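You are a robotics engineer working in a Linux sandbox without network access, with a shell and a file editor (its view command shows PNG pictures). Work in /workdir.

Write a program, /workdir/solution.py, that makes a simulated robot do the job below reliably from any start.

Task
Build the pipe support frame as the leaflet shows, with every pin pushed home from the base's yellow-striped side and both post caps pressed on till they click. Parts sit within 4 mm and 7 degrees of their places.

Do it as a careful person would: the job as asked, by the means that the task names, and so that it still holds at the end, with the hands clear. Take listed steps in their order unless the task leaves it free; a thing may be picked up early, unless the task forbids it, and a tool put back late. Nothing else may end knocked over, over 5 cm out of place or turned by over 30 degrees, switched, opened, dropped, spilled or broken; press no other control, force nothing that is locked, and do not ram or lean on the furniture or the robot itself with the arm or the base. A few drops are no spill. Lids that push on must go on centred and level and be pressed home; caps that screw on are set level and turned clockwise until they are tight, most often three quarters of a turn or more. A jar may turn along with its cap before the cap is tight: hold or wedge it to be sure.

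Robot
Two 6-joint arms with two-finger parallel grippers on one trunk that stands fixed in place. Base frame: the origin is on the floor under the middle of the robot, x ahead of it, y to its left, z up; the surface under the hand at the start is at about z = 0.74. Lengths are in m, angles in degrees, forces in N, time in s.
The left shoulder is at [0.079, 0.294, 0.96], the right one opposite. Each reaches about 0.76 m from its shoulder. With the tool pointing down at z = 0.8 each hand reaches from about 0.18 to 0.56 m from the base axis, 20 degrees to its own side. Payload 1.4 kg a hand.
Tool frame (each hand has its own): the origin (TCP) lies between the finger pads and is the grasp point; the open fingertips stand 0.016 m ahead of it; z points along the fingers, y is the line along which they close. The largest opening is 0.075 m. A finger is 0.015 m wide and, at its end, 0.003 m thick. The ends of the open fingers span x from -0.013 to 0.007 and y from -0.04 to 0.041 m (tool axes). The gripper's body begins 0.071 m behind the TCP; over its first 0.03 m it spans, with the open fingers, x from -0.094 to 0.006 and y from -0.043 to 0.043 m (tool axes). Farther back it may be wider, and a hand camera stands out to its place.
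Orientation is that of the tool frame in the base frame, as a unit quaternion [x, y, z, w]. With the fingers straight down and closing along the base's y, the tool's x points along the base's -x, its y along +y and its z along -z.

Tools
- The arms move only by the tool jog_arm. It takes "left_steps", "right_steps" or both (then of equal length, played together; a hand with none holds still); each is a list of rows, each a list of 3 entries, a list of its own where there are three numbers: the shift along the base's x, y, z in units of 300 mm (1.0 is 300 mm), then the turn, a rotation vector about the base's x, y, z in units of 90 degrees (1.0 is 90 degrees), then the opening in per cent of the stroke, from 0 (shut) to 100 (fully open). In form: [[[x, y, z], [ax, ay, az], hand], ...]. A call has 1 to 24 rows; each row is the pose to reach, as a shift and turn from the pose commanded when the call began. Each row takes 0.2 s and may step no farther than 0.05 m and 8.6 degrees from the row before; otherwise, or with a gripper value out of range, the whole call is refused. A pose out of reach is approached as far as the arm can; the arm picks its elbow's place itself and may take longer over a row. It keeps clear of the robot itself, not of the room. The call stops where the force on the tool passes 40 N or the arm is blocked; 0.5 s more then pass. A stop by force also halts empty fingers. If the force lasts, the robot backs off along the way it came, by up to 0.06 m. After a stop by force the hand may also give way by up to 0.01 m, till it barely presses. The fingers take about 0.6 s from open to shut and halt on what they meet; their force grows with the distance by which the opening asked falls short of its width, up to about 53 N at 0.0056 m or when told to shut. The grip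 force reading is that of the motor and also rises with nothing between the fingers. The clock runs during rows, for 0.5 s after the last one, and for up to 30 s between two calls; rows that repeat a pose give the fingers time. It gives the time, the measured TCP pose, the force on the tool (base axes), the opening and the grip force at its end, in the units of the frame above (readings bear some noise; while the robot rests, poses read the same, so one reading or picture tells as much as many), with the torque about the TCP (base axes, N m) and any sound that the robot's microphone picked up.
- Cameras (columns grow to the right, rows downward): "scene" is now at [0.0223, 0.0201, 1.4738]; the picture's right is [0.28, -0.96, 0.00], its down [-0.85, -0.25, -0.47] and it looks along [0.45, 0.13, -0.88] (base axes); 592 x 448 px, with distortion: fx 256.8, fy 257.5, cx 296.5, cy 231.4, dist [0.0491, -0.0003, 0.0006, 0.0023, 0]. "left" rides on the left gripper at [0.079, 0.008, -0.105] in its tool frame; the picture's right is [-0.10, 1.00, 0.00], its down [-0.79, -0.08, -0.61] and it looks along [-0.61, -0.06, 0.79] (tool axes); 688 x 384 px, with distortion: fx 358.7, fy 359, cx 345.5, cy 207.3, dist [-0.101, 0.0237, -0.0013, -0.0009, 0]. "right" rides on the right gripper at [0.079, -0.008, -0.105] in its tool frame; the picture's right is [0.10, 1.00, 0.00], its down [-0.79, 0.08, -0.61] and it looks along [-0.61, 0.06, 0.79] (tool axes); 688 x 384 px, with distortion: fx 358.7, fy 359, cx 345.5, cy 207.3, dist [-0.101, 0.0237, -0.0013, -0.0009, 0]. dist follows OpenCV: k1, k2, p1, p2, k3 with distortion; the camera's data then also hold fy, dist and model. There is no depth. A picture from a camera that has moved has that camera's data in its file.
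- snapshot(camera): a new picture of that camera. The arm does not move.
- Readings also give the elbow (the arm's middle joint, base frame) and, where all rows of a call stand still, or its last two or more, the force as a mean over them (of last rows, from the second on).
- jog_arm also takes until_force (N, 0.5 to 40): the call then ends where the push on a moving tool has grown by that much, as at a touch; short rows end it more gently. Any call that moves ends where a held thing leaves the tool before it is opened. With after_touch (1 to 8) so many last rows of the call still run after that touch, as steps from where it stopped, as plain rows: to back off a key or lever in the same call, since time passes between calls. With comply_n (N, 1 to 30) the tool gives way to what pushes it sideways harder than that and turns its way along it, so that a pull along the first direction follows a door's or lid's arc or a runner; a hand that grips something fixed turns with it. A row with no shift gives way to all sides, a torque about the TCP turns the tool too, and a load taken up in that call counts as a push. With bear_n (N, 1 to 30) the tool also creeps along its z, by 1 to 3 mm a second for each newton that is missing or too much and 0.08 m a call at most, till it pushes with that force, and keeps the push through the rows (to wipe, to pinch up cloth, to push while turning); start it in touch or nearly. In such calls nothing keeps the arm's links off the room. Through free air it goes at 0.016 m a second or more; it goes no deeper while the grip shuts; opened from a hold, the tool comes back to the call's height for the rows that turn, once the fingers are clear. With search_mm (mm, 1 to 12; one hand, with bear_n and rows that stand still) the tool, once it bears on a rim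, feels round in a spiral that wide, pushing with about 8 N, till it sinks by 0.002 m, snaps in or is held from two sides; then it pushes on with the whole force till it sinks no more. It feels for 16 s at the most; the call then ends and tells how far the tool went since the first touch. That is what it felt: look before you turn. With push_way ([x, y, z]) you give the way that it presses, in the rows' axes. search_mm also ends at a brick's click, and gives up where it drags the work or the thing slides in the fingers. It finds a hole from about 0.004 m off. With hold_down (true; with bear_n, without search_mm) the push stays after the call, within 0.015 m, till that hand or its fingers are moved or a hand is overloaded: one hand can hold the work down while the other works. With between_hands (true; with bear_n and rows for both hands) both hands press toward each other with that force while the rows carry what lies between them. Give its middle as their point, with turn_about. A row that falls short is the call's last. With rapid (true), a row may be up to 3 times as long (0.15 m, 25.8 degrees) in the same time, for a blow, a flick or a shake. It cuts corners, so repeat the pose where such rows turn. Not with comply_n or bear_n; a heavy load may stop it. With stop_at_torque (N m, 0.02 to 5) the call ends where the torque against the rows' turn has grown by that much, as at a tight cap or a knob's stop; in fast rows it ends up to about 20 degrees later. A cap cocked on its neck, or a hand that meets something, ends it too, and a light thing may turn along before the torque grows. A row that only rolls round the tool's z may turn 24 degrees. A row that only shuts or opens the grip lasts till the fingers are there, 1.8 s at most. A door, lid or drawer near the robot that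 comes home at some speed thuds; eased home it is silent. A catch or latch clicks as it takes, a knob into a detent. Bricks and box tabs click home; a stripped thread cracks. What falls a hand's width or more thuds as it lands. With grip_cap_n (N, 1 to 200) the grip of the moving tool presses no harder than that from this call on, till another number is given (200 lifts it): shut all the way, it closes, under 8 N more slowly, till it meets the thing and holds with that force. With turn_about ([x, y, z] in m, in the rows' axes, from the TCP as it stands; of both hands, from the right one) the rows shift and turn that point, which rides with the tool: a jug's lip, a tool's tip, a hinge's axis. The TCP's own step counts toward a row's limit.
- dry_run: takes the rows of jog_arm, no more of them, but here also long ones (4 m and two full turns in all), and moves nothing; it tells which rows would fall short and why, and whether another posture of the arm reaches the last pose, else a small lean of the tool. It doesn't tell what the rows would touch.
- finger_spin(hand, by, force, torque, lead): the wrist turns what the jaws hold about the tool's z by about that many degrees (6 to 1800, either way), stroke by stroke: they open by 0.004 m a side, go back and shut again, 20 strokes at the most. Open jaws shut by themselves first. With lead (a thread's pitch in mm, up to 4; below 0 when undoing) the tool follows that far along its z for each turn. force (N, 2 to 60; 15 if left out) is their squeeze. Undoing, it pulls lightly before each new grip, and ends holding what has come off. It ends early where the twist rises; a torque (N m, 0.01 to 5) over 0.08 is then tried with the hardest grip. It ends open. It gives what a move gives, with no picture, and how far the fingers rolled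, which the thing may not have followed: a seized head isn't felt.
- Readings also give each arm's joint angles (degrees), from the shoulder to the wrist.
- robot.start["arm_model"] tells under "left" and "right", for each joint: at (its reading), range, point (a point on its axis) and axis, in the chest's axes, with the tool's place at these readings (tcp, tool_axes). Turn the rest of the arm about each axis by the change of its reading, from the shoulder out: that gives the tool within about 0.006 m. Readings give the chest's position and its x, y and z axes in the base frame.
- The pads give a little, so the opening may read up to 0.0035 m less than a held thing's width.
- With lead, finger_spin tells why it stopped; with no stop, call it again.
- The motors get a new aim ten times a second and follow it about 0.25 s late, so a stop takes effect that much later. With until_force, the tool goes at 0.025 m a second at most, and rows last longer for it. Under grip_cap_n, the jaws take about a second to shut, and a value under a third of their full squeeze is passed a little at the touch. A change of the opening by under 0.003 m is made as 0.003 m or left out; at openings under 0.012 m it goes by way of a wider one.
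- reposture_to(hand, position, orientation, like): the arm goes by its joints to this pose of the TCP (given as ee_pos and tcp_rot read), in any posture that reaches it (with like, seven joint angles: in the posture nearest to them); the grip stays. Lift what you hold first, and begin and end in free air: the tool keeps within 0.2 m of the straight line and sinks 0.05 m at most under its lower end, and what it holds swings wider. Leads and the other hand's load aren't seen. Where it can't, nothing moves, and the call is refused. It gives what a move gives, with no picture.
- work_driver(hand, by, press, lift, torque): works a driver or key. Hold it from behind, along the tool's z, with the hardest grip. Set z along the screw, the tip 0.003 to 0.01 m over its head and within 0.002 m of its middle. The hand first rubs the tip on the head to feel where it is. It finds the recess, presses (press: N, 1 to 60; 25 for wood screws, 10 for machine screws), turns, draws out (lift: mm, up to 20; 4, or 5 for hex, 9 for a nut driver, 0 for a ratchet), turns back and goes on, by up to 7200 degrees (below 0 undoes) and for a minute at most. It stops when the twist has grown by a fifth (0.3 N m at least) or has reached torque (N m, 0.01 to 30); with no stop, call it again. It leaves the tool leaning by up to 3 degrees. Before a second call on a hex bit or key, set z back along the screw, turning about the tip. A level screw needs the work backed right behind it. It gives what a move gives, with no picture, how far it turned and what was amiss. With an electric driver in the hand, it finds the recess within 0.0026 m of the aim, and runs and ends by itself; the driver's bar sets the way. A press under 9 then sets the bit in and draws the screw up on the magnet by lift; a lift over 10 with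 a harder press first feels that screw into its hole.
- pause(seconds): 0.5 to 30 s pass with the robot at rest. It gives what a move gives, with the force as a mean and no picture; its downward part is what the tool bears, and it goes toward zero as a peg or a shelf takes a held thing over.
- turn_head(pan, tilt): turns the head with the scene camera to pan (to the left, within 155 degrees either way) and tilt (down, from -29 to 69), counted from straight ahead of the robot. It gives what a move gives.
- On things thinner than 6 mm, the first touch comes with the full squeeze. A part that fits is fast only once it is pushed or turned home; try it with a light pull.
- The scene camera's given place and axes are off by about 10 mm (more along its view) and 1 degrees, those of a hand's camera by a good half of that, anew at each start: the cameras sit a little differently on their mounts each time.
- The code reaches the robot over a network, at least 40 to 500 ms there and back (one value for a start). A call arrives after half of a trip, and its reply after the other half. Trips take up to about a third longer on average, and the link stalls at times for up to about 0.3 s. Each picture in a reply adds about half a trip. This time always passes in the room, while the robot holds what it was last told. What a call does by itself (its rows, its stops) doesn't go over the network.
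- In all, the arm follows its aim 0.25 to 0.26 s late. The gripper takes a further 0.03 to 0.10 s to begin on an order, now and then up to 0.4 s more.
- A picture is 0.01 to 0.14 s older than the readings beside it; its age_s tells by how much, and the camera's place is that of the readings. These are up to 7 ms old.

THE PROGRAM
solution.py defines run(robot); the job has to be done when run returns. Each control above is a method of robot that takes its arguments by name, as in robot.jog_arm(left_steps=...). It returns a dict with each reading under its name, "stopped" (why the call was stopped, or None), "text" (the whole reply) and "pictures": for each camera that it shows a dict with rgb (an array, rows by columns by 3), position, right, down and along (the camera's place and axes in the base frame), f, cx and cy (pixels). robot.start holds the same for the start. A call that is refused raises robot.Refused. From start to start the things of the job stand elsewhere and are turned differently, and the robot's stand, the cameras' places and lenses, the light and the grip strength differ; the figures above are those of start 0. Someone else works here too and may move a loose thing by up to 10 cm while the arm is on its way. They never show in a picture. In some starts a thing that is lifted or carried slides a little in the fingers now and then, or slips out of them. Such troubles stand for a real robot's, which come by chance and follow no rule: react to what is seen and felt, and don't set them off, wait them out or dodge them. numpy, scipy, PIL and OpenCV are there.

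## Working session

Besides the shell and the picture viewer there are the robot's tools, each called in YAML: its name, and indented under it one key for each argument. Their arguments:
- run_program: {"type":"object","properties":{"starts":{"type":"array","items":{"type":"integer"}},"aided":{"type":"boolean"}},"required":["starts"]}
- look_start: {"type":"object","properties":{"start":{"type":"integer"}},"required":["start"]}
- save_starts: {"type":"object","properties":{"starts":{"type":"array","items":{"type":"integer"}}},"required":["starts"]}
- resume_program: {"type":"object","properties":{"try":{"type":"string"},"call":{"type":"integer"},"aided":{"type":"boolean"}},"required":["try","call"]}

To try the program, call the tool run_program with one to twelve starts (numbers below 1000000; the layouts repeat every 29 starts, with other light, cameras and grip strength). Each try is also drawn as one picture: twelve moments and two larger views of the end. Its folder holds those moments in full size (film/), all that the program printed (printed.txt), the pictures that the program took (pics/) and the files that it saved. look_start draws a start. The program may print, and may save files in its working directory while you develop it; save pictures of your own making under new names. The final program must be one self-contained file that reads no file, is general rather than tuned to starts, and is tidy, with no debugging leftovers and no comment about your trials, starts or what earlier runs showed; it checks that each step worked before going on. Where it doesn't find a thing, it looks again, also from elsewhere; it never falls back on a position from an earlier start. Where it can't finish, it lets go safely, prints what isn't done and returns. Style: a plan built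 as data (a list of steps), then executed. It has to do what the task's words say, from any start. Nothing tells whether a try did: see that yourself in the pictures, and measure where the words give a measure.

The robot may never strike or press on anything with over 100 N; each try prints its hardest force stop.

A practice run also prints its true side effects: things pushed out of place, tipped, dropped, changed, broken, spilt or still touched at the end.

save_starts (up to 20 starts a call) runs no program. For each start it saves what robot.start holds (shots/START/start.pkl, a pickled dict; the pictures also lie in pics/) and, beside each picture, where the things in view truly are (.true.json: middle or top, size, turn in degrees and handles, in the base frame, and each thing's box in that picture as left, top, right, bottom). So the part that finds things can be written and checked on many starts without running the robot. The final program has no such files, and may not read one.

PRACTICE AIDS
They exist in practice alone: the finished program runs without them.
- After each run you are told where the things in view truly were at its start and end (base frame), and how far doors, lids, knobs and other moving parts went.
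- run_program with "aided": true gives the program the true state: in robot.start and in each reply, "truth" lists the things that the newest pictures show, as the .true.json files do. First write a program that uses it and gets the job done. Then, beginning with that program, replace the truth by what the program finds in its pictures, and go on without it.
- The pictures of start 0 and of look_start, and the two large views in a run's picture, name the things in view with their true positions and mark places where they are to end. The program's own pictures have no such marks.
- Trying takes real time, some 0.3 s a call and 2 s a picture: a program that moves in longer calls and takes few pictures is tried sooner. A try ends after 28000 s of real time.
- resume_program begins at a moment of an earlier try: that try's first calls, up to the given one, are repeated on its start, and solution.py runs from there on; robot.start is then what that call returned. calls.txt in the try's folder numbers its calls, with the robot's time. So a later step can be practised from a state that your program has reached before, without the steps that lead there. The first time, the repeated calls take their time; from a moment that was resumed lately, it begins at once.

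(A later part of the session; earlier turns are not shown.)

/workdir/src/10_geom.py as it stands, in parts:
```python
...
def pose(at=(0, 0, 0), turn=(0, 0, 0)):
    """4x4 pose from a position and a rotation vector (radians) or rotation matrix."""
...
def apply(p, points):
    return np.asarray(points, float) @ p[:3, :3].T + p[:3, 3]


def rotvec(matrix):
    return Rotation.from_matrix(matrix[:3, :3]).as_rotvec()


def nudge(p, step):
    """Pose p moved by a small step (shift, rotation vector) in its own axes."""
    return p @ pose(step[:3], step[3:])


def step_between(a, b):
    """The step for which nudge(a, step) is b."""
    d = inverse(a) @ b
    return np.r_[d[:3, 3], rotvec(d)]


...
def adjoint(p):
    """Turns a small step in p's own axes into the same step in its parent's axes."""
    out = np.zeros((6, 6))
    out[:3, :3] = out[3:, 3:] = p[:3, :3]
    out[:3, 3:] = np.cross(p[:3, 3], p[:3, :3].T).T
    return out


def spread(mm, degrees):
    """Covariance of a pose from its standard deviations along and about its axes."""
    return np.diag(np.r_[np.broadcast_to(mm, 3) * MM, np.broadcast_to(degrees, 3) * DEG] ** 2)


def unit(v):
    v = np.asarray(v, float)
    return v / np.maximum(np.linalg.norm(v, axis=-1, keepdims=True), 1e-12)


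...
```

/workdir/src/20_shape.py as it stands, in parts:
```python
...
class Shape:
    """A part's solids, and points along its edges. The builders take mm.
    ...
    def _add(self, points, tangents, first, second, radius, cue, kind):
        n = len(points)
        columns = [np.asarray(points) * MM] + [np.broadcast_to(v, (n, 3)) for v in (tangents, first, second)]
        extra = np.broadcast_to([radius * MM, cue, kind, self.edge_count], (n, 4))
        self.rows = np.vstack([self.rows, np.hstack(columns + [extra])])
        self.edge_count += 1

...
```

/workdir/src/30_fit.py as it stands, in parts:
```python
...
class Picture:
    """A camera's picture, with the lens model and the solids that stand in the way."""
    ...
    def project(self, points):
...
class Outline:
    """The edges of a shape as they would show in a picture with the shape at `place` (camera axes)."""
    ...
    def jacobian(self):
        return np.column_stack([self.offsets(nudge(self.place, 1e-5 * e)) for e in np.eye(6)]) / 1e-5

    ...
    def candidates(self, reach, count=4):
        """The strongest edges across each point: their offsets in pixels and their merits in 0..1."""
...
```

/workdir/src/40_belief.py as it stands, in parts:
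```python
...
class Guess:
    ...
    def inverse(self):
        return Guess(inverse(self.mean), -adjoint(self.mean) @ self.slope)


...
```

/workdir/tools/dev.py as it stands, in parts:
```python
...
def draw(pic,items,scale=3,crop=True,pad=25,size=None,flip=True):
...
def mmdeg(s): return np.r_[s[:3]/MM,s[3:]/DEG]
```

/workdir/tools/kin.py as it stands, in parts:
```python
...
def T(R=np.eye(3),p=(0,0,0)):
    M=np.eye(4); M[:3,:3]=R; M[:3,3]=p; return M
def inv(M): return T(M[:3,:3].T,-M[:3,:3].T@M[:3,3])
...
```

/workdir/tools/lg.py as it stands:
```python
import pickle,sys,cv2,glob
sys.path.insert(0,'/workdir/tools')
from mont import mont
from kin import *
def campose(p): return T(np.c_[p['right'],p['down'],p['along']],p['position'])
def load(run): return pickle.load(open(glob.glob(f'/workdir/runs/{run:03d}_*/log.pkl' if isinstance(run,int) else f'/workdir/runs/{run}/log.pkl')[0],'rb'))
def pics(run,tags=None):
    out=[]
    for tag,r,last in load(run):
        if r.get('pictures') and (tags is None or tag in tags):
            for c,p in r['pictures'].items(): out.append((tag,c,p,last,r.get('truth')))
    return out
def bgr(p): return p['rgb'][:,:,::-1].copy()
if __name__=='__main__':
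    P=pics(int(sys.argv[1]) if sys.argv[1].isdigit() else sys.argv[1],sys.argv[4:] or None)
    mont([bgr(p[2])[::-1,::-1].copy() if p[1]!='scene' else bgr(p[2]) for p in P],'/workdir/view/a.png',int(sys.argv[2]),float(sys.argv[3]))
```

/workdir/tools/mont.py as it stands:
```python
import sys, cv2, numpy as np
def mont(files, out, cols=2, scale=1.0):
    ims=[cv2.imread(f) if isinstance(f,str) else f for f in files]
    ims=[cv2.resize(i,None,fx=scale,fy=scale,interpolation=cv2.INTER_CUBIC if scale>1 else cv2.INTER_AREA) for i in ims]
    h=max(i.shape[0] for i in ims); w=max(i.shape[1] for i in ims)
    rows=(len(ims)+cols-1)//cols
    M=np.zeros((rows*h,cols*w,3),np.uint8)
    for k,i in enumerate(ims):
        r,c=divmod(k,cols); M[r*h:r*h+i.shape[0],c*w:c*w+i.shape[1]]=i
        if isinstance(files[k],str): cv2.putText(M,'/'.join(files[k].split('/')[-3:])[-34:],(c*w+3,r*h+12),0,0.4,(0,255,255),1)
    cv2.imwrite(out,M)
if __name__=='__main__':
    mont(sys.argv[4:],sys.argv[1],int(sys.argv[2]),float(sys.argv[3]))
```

View /workdir/view/a.png

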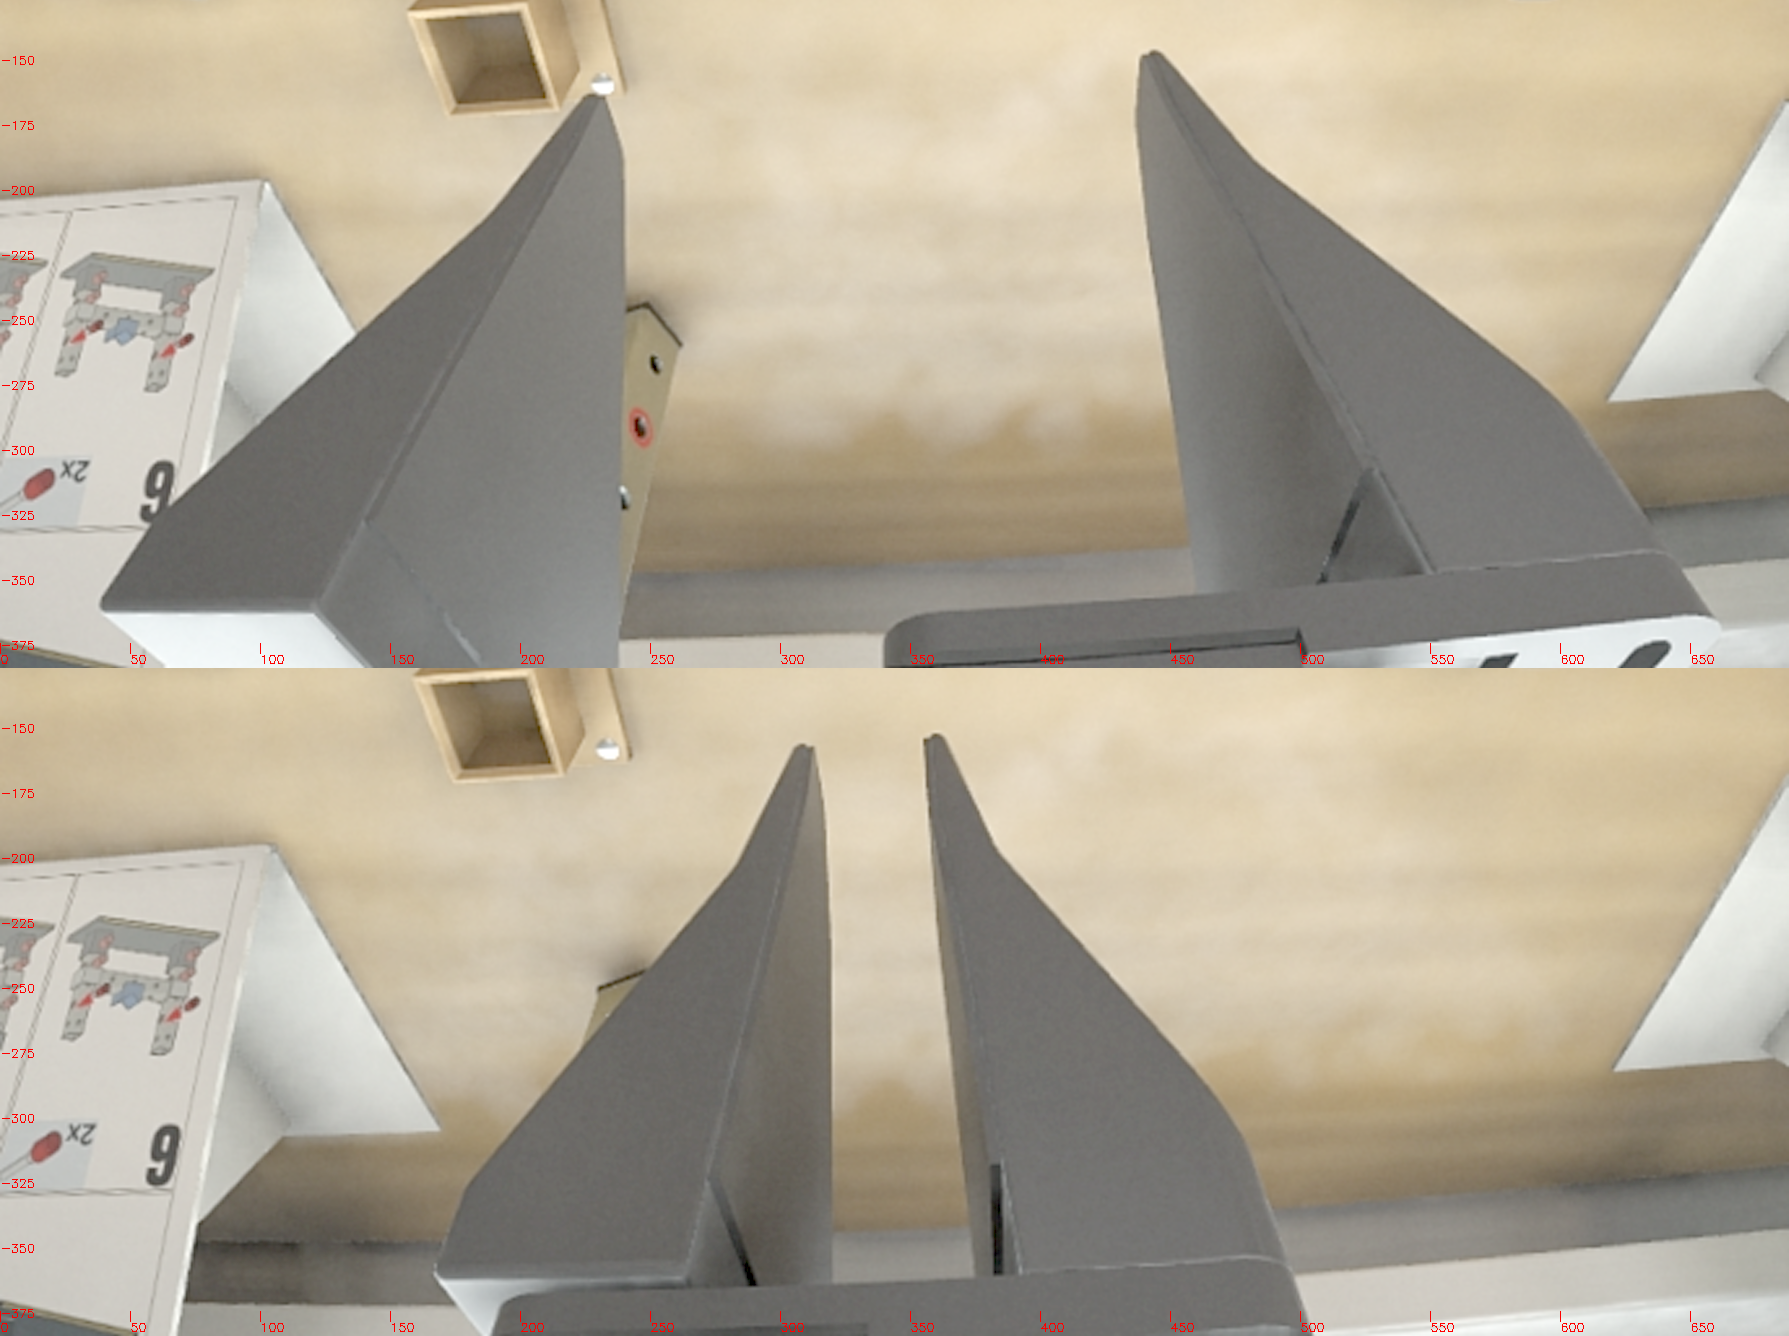

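```bash
cd /workdir; cat > /tmp/g.py <<'E'
import sys; sys.path.insert(0,'/workdir/tools')
from dev import *
from scipy.optimize import least_squares
P=lg.pics(5,['fing']); pic=Picture(P[0][2]); mount=inverse(kin.pose(P[0][3],'left'))@pic.given; print(mount[:3,3]/MM, mount[:3,:3].round(4).tolist())
mount=nudge(mount,np.r_[np.array([3.73,4.26,9.29])*MM,np.array([-.33,.31,.08])*DEG])
pts={'Ltipo':(-1,590,96,797,747),'Ltipi':(-1,603,96,812,747),'Lback':(-1,623,160,826,812),'Lk1':(-1,493,213,739,862),'Lk2':(-1,155,517,467,1188),'Lbo':(-1,101,605,436,1273),'Lbi':(-1,318,608,688,1272),
'Rtipo':(1,1160,52,940,736),'Rtipi':(1,1143,57,925,740),'Rback':(1,1135,120,930,805),'Rk1':(1,1256,163,999,851),'Rk2':(1,1555,392,1235,1125),'Rslot':(1,1372,465,998,1163)}
for k,(s,a,b,c,d) in pts.items():
    o=np.array([[a,b+330],[c,d-668+330]])/2.6-.3
    r=least_squares(lambda x:(pic.project(apply(inverse(mount),np.array([[x[0],s*(x[1]+w/2),x[2]] for w in(75,15)])*MM))-o).ravel(),[0,0,0])
    print(k,r.x,r.fun)
E
python3 /tmp/g.py
```

```text
[  79.1     7.28 -105.41] [[-0.0988, -0.7863, -0.6099], [0.9951, -0.0772, -0.0616], [0.0013, -0.613, 0.7901]]
Ltipo [ 5.36  2.39 12.95] [ 0.04  0.42 -0.04 -0.41]
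Ltipi [ 5.6   0.17 12.15] [ 0.04  0.43 -0.04 -0.42]
Lback [-4.09 -0.52 10.12] [ 0.02  0.25 -0.02 -0.25]
Lk1 [  6.79   6.6  -15.08] [ 0.02  0.19 -0.02 -0.19]
Lk2 [  6.89  24.41 -57.11] [ 0.04  2.11 -0.06 -1.99]
Lbo [  7.16  23.94 -65.32] [ 0.    0.52 -0.01 -0.49]
Lbi [  7.03   3.93 -65.65] [ 0.01  0.69 -0.02 -0.65]
Rtipo [ 5.9   2.64 10.99] [-0.03 -0.39  0.03  0.4 ]
Rtipi [ 4.95  0.53 11.78] [-0.05 -0.57  0.05  0.57]
Rback [-6.51  0.37 13.19] [ 0.01  0.08 -0.01 -0.08]
Rk1 [  4.22   8.41 -13.66] [-0.01 -0.08  0.01  0.08]
Rk2 [  0.3   26.28 -49.22] [ 0.68  6.82 -0.56 -6.74]
Rslot [  5.87   4.6  -57.  ] [ 0.    0.02 -0.   -0.02]
```

```bash
cd /workdir/tools; cat > fing.py <<'E'
from dev import *
import pickle
def mk(d,w):
    s=Shape(2.0)
    for sg in(-1,1):
        f=lambda x,y,z:np.array([x,sg*(y+w/2),z])
        Ao=f(d['ax'],d['ay'],d['az']); Ai=f(d['ax'],d['iy'],d['az']); Bk=f(d['bx'],d['by'],d['bz']); C=f(d['cx'],d['cy'],-25); K1=f(d['kx'],d['ky'],-14); K2=f(d['lx'],d['ly'],-46)
        for a,b,out in((Ao,K1,sg*EY),(K1,K2,sg*EY),(Bk,C,-sg*EY),(Ai,Bk,-sg*EY)):
            a,b=a+(b-a)*.03,b+(a-b)*.06
            n=int({0:10,1:14,2:16,3:4}[s.edge_count%5]); t=(np.arange(n)+1.)/(n+1)
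            s._add(a+t[:,None]*(b-a),unit(b-a),unit([.6,0,-.8]),out,0,DARKER,s.DECAL)
        t=np.array([[.35],[.5],[.65]])
        s._add(Ai+t*(Ao-Ai),EY,unit([.6,0,-.8]),unit([.8,0,.6]),0,DARKER,s.DECAL)
    return s
d=dict(ax=5.5,ay=2.5,az=12.5,iy=.2,bx=-5,by=0,bz=12,cx=-50,cy=2,kx=6,ky=7,lx=6.5,ly=20.5)
S=[pickle.load(open(f'/workdir/shots/{s}/start.pkl','rb')) for s in range(29)]
NOM={}
for h in('left','right'):
    Ms=[inverse(kin.pose(s,h))@Picture(s['pictures'][h]).given for s in S]
    NOM[h]=pose(np.mean([m[:3,3] for m in Ms],0),Rotation.from_matrix([m[:3,:3] for m in Ms]).mean().as_matrix()); print(h,NOM[h][:3,3]/MM,np.std([m[:3,3]/MM for m in Ms],0),rotvec(NOM[h])/DEG)
G=[]
for k,s in enumerate(S):
    for h in NOM:
        v=[(Picture(s['pictures'][h]),s[h+'_width']/MM)]
        if k==8 and h=='left': v+=[(Picture(p[2]),p[3]['left_width']/MM) for p in lg.pics(5,['fing'])[:4]]
        pic=v[0][0]; prior=inverse(NOM[h]); A=adjoint(NOM[h]); cov=A@spread([3.5,3.5,7],.6)@A.T
        f=fit(pic,mk(d,75),prior,cov,4); G.append(dict(k=k,h=h,v=v,place=f.place,prior=prior,cov=cov,sup=f.support))
print(np.array([g['sup'] for g in G]))
keys=list(d); d0=dict(d)
for it in range(10):
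    n=len(keys)+6*len(G); H=np.zeros((n,n)); gr=np.zeros(n); width=max(.8,3-.5*it); cache={}
    for gi,g in enumerate(G):
        sl=slice(len(keys)+6*gi,len(keys)+6*gi+6); idx=np.r_[np.arange(len(keys)),np.arange(n)[sl]]
        for pic,w in g['v']:
            w=round(w,1)
            if w not in cache: cache[w]=(mk(d,w),[mk({**d,k:d[k]+1e-4},w) for k in keys])
            o=Outline(pic,cache[w][0],g['place']); found,merit=o.candidates(8)
            J=np.c_[np.array([((Outline(pic,a,g['place']).pixels-o.pixels)*o.normal).sum(1)/1e-4 for a in cache[w][1]]).T,o.jacobian()]
            m=merit*np.exp(-.5*(found/width)**2); s=m/(m.sum(1,keepdims=True)+.15)
            H[np.ix_(idx,idx)]+=(J.T*s.sum(1))@J; gr[idx]+=J.T@(s*np.where(s>0,found,0)).sum(1); g['sup']=(merit*np.exp(-.5*found**2)).max(1).mean()
        K=np.linalg.inv(g['cov']); H[sl,sl]+=K; gr[sl]+=K@step_between(g['place'],g['prior'])
    for i,k in enumerate(keys): H[i,i]+=.2; gr[i]+=.2*(d0[k]-d[k])
    x=np.linalg.solve(H,gr)
    for i,k in enumerate(keys): d[k]+=x[i]
    for gi,g in enumerate(G): g['place']=nudge(g['place'],x[len(keys)+6*gi:][:6])
sd=np.sqrt(np.diag(np.linalg.inv(H)))
print({k:f'{d[k]:.2f}±{sd[i]:.2f}' for i,k in enumerate(keys)})
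print(np.array([g['sup'] for g in G]))
E=np.array([mmdeg(step_between(NOM[g['h']],inverse(g['place']))) for g in G]); print(E.mean(0),E.std(0),np.abs(E).max(0))
for g,e in zip(G,E):
    if g['k'] in(8,26): print(g['k'],g['h'],e)
mont([draw(g['v'][j][0],[(mk(d,g['v'][j][1]),g['place'])],scale=2,size=(900,400),flip=False) for g,j in((G[16],0),(G[16],4),(G[3],0),(G[30],0))],'/workdir/view/a.png',2,1)
E
export OMP_NUM_THREADS=1 OPENBLAS_NUM_THREADS=1; time python3 fing.py
```

```text
left [  79.25    7.56 -105.39] [0.48 0.52 0.19] [-28.46 -31.33  91.77]
right [  79.25   -7.71 -103.74] [0.29 0.24 0.23] [-30.57 -27.7   81.12]
[0.59 0.6  0.8  0.74 0.75 0.77 0.6  0.64 0.7  0.81 0.81 0.71 0.69 0.76 0.74 0.74 0.75 0.74 0.8  0.59 0.72 0.75 0.75 0.76 0.62 0.65 0.64 0.63 0.7  0.69 0.77 0.78 0.78
 0.63 0.78 0.74 0.78 0.64 0.78 0.76 0.76 0.73 0.81 0.71 0.75 0.8  0.77 0.79 0.75 0.71 0.65 0.71 0.76 0.75 0.68 0.7  0.82 0.66]
{'ax': '6.04±0.55', 'ay': '2.90±0.11', 'az': '14.15±0.43', 'iy': '0.12±0.11', 'bx': '-5.80±0.58', 'by': '-0.36±0.09', 'bz': '12.63±0.42', 'cx': '-40.19±0.73', 'cy': '1.43±0.11', 'kx': '6.79±0.51', 'ky': '7.37±0.12', 'lx': '6.62±0.54', 'ly': '21.04±0.30'}
[0.61 0.59 0.91 0.87 0.87 0.88 0.6  0.69 0.77 0.95 0.9  0.81 0.84 0.92 0.87 0.85 0.95 0.85 0.92 0.67 0.89 0.9  0.85 0.86 0.71 0.63 0.71 0.65 0.84 0.79 0.87 0.9  0.93
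 0.75 0.9  0.82 0.92 0.8  0.94 0.92 0.91 0.86 0.97 0.86 0.88 0.88 0.88 0.89 0.89 0.83 0.69 0.76 0.93 0.89 0.8  0.9  0.84 0.74]
[ 0.62  1.11 -2.95 -0.05  0.01  0.07] [2.99 3.46 6.59 0.33 0.3  0.34] [ 8.    8.15 14.37  0.73  1.01  0.96]
8 left [ 1.59  3.34 10.28 -0.31  0.95 -0.52]
8 right [-1.58  3.61 -2.23 -0.04 -0.19 -0.07]
26 left [ 2.41 -0.55 10.4  -0.41  0.11  0.89]
26 right [ 2.79 -0.42  3.57  0.3  -0.08 -0.64]
real	0m7.286s
user	0m6.660s
sys	0m0.486s
```

View /workdir/view/a.png

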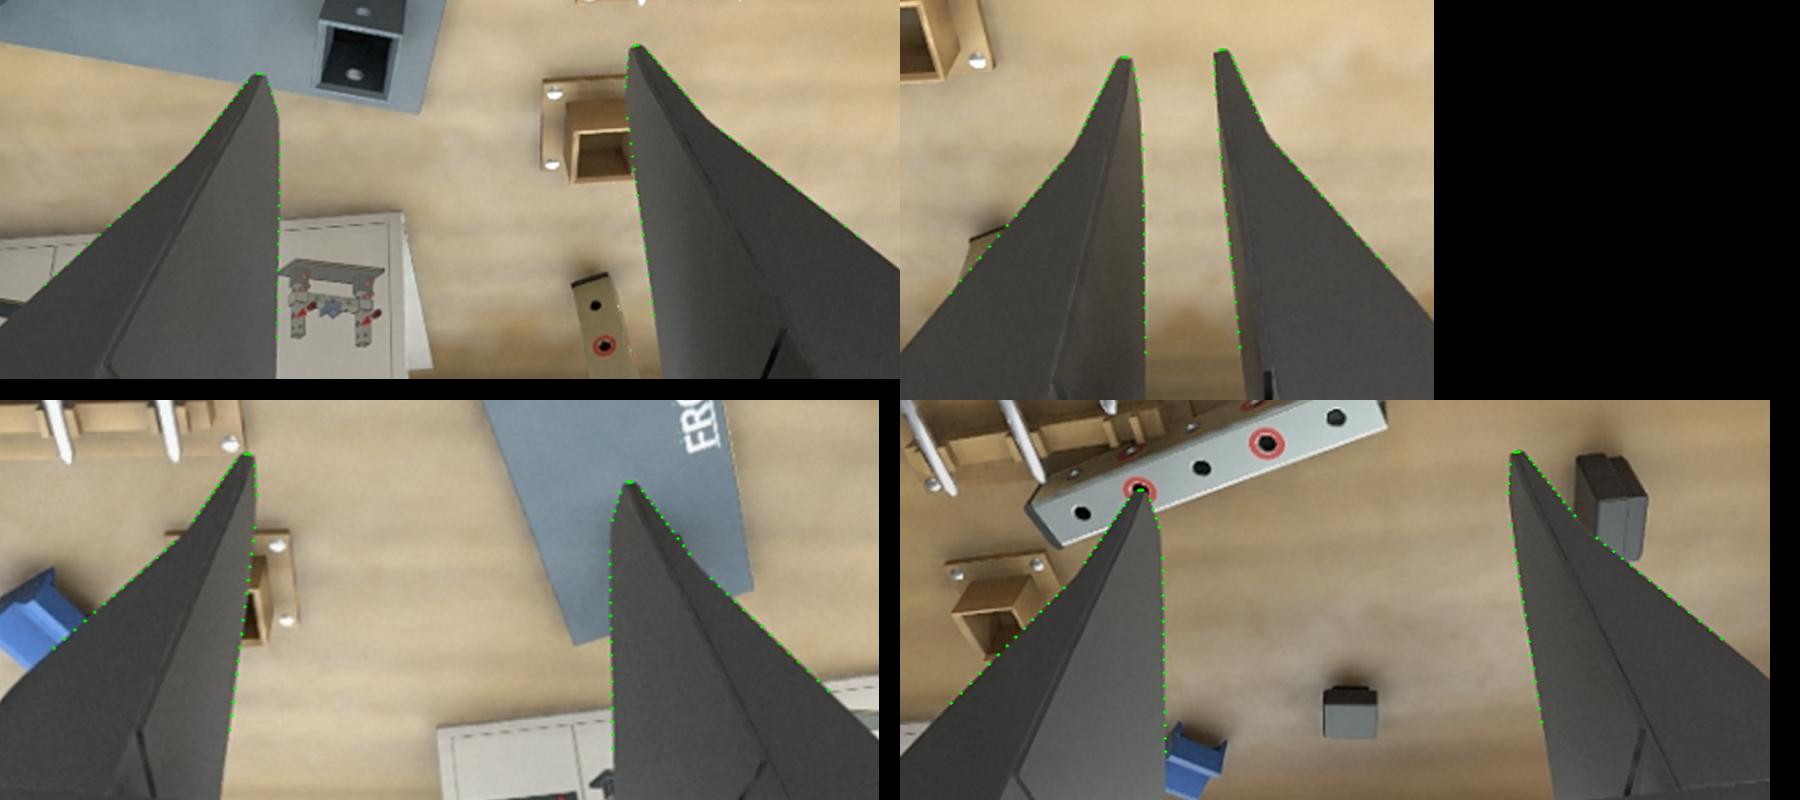

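```bash
cd /workdir; ls -la . src tools runs
```

```text
.:
total 48
drwxr-xr-x  9 agent agent 4096 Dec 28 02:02 .
drwxr-xr-x 22 root  root  4096 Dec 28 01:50 ..
drwxr-xr-x  2 agent agent 4096 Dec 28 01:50 pics
drwxr-xr-x  8 agent agent 4096 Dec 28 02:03 runs
drwxr-xr-x 31 agent agent 4096 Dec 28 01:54 shots
-rw-r--r--  1 agent agent 6128 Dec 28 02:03 solution.py
drwxr-xr-x  2 agent agent 4096 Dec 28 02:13 src
drwxr-xr-x  3 agent agent 4096 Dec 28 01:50 start0
drwxr-xr-x  2 agent agent 4096 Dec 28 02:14 tools
drwxr-xr-x  2 agent agent 4096 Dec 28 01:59 view

runs:
total 32
drwxr-xr-x 8 agent agent 4096 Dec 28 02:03 .
drwxr-xr-x 9 agent agent 4096 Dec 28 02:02 ..
drwxr-xr-x 3 agent agent 4096 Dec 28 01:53 002_start1
drwxr-xr-x 4 agent agent 4096 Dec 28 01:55 004_start0
drwxr-xr-x 4 agent agent 4096 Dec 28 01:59 005_start8
drwxr-xr-x 4 agent agent 4096 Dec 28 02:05 006_start26
drwxr-xr-x 4 agent agent 4096 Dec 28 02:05 006_start37
drwxr-xr-x 4 agent agent 4096 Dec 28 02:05 006_start8

src:
total 44
drwxr-xr-x 2 agent agent 4096 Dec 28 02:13 .
drwxr-xr-x 9 agent agent 4096 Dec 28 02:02 ..
-rw-r--r-- 1 agent agent 2208 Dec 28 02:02 10_geom.py
-rw-r--r-- 1 agent agent 5930 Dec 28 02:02 20_shape.py
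-rw-r--r-- 1 agent agent 5512 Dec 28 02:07 25_parts.py
-rw-r--r-- 1 agent agent 9031 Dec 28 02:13 30_fit.py
-rw-r--r-- 1 agent agent 2666 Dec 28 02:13 40_belief.py

tools:
total 64
drwxr-xr-x 2 agent agent 4096 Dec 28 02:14 .
drwxr-xr-x 9 agent agent 4096 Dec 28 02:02 ..
-rw-r--r-- 1 agent agent  814 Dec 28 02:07 cal1.py
-rw-r--r-- 1 agent agent 2534 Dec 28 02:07 cal2.py
-rw-r--r-- 1 agent agent 3608 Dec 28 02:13 cal3.py
-rw-r--r-- 1 agent agent 1299 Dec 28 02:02 dev.py
-rw-r--r-- 1 agent agent 4726 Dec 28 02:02 dims.py
-rw-r--r-- 1 agent agent 2207 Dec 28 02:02 dims2.py
-rw-r--r-- 1 agent agent 2712 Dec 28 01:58 explib.py
-rw-r--r-- 1 agent agent 3351 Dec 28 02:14 fing.py
-rw-r--r-- 1 agent agent 2189 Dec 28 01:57 kin.py
-rw-r--r-- 1 agent agent 1109 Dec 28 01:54 lay.py
-rw-r--r-- 1 agent agent  877 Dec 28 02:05 lg.py
-rwxr-xr-x 1 agent agent   88 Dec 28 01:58 mk.sh
-rw-r--r-- 1 agent agent  750 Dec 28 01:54 mont.py
```

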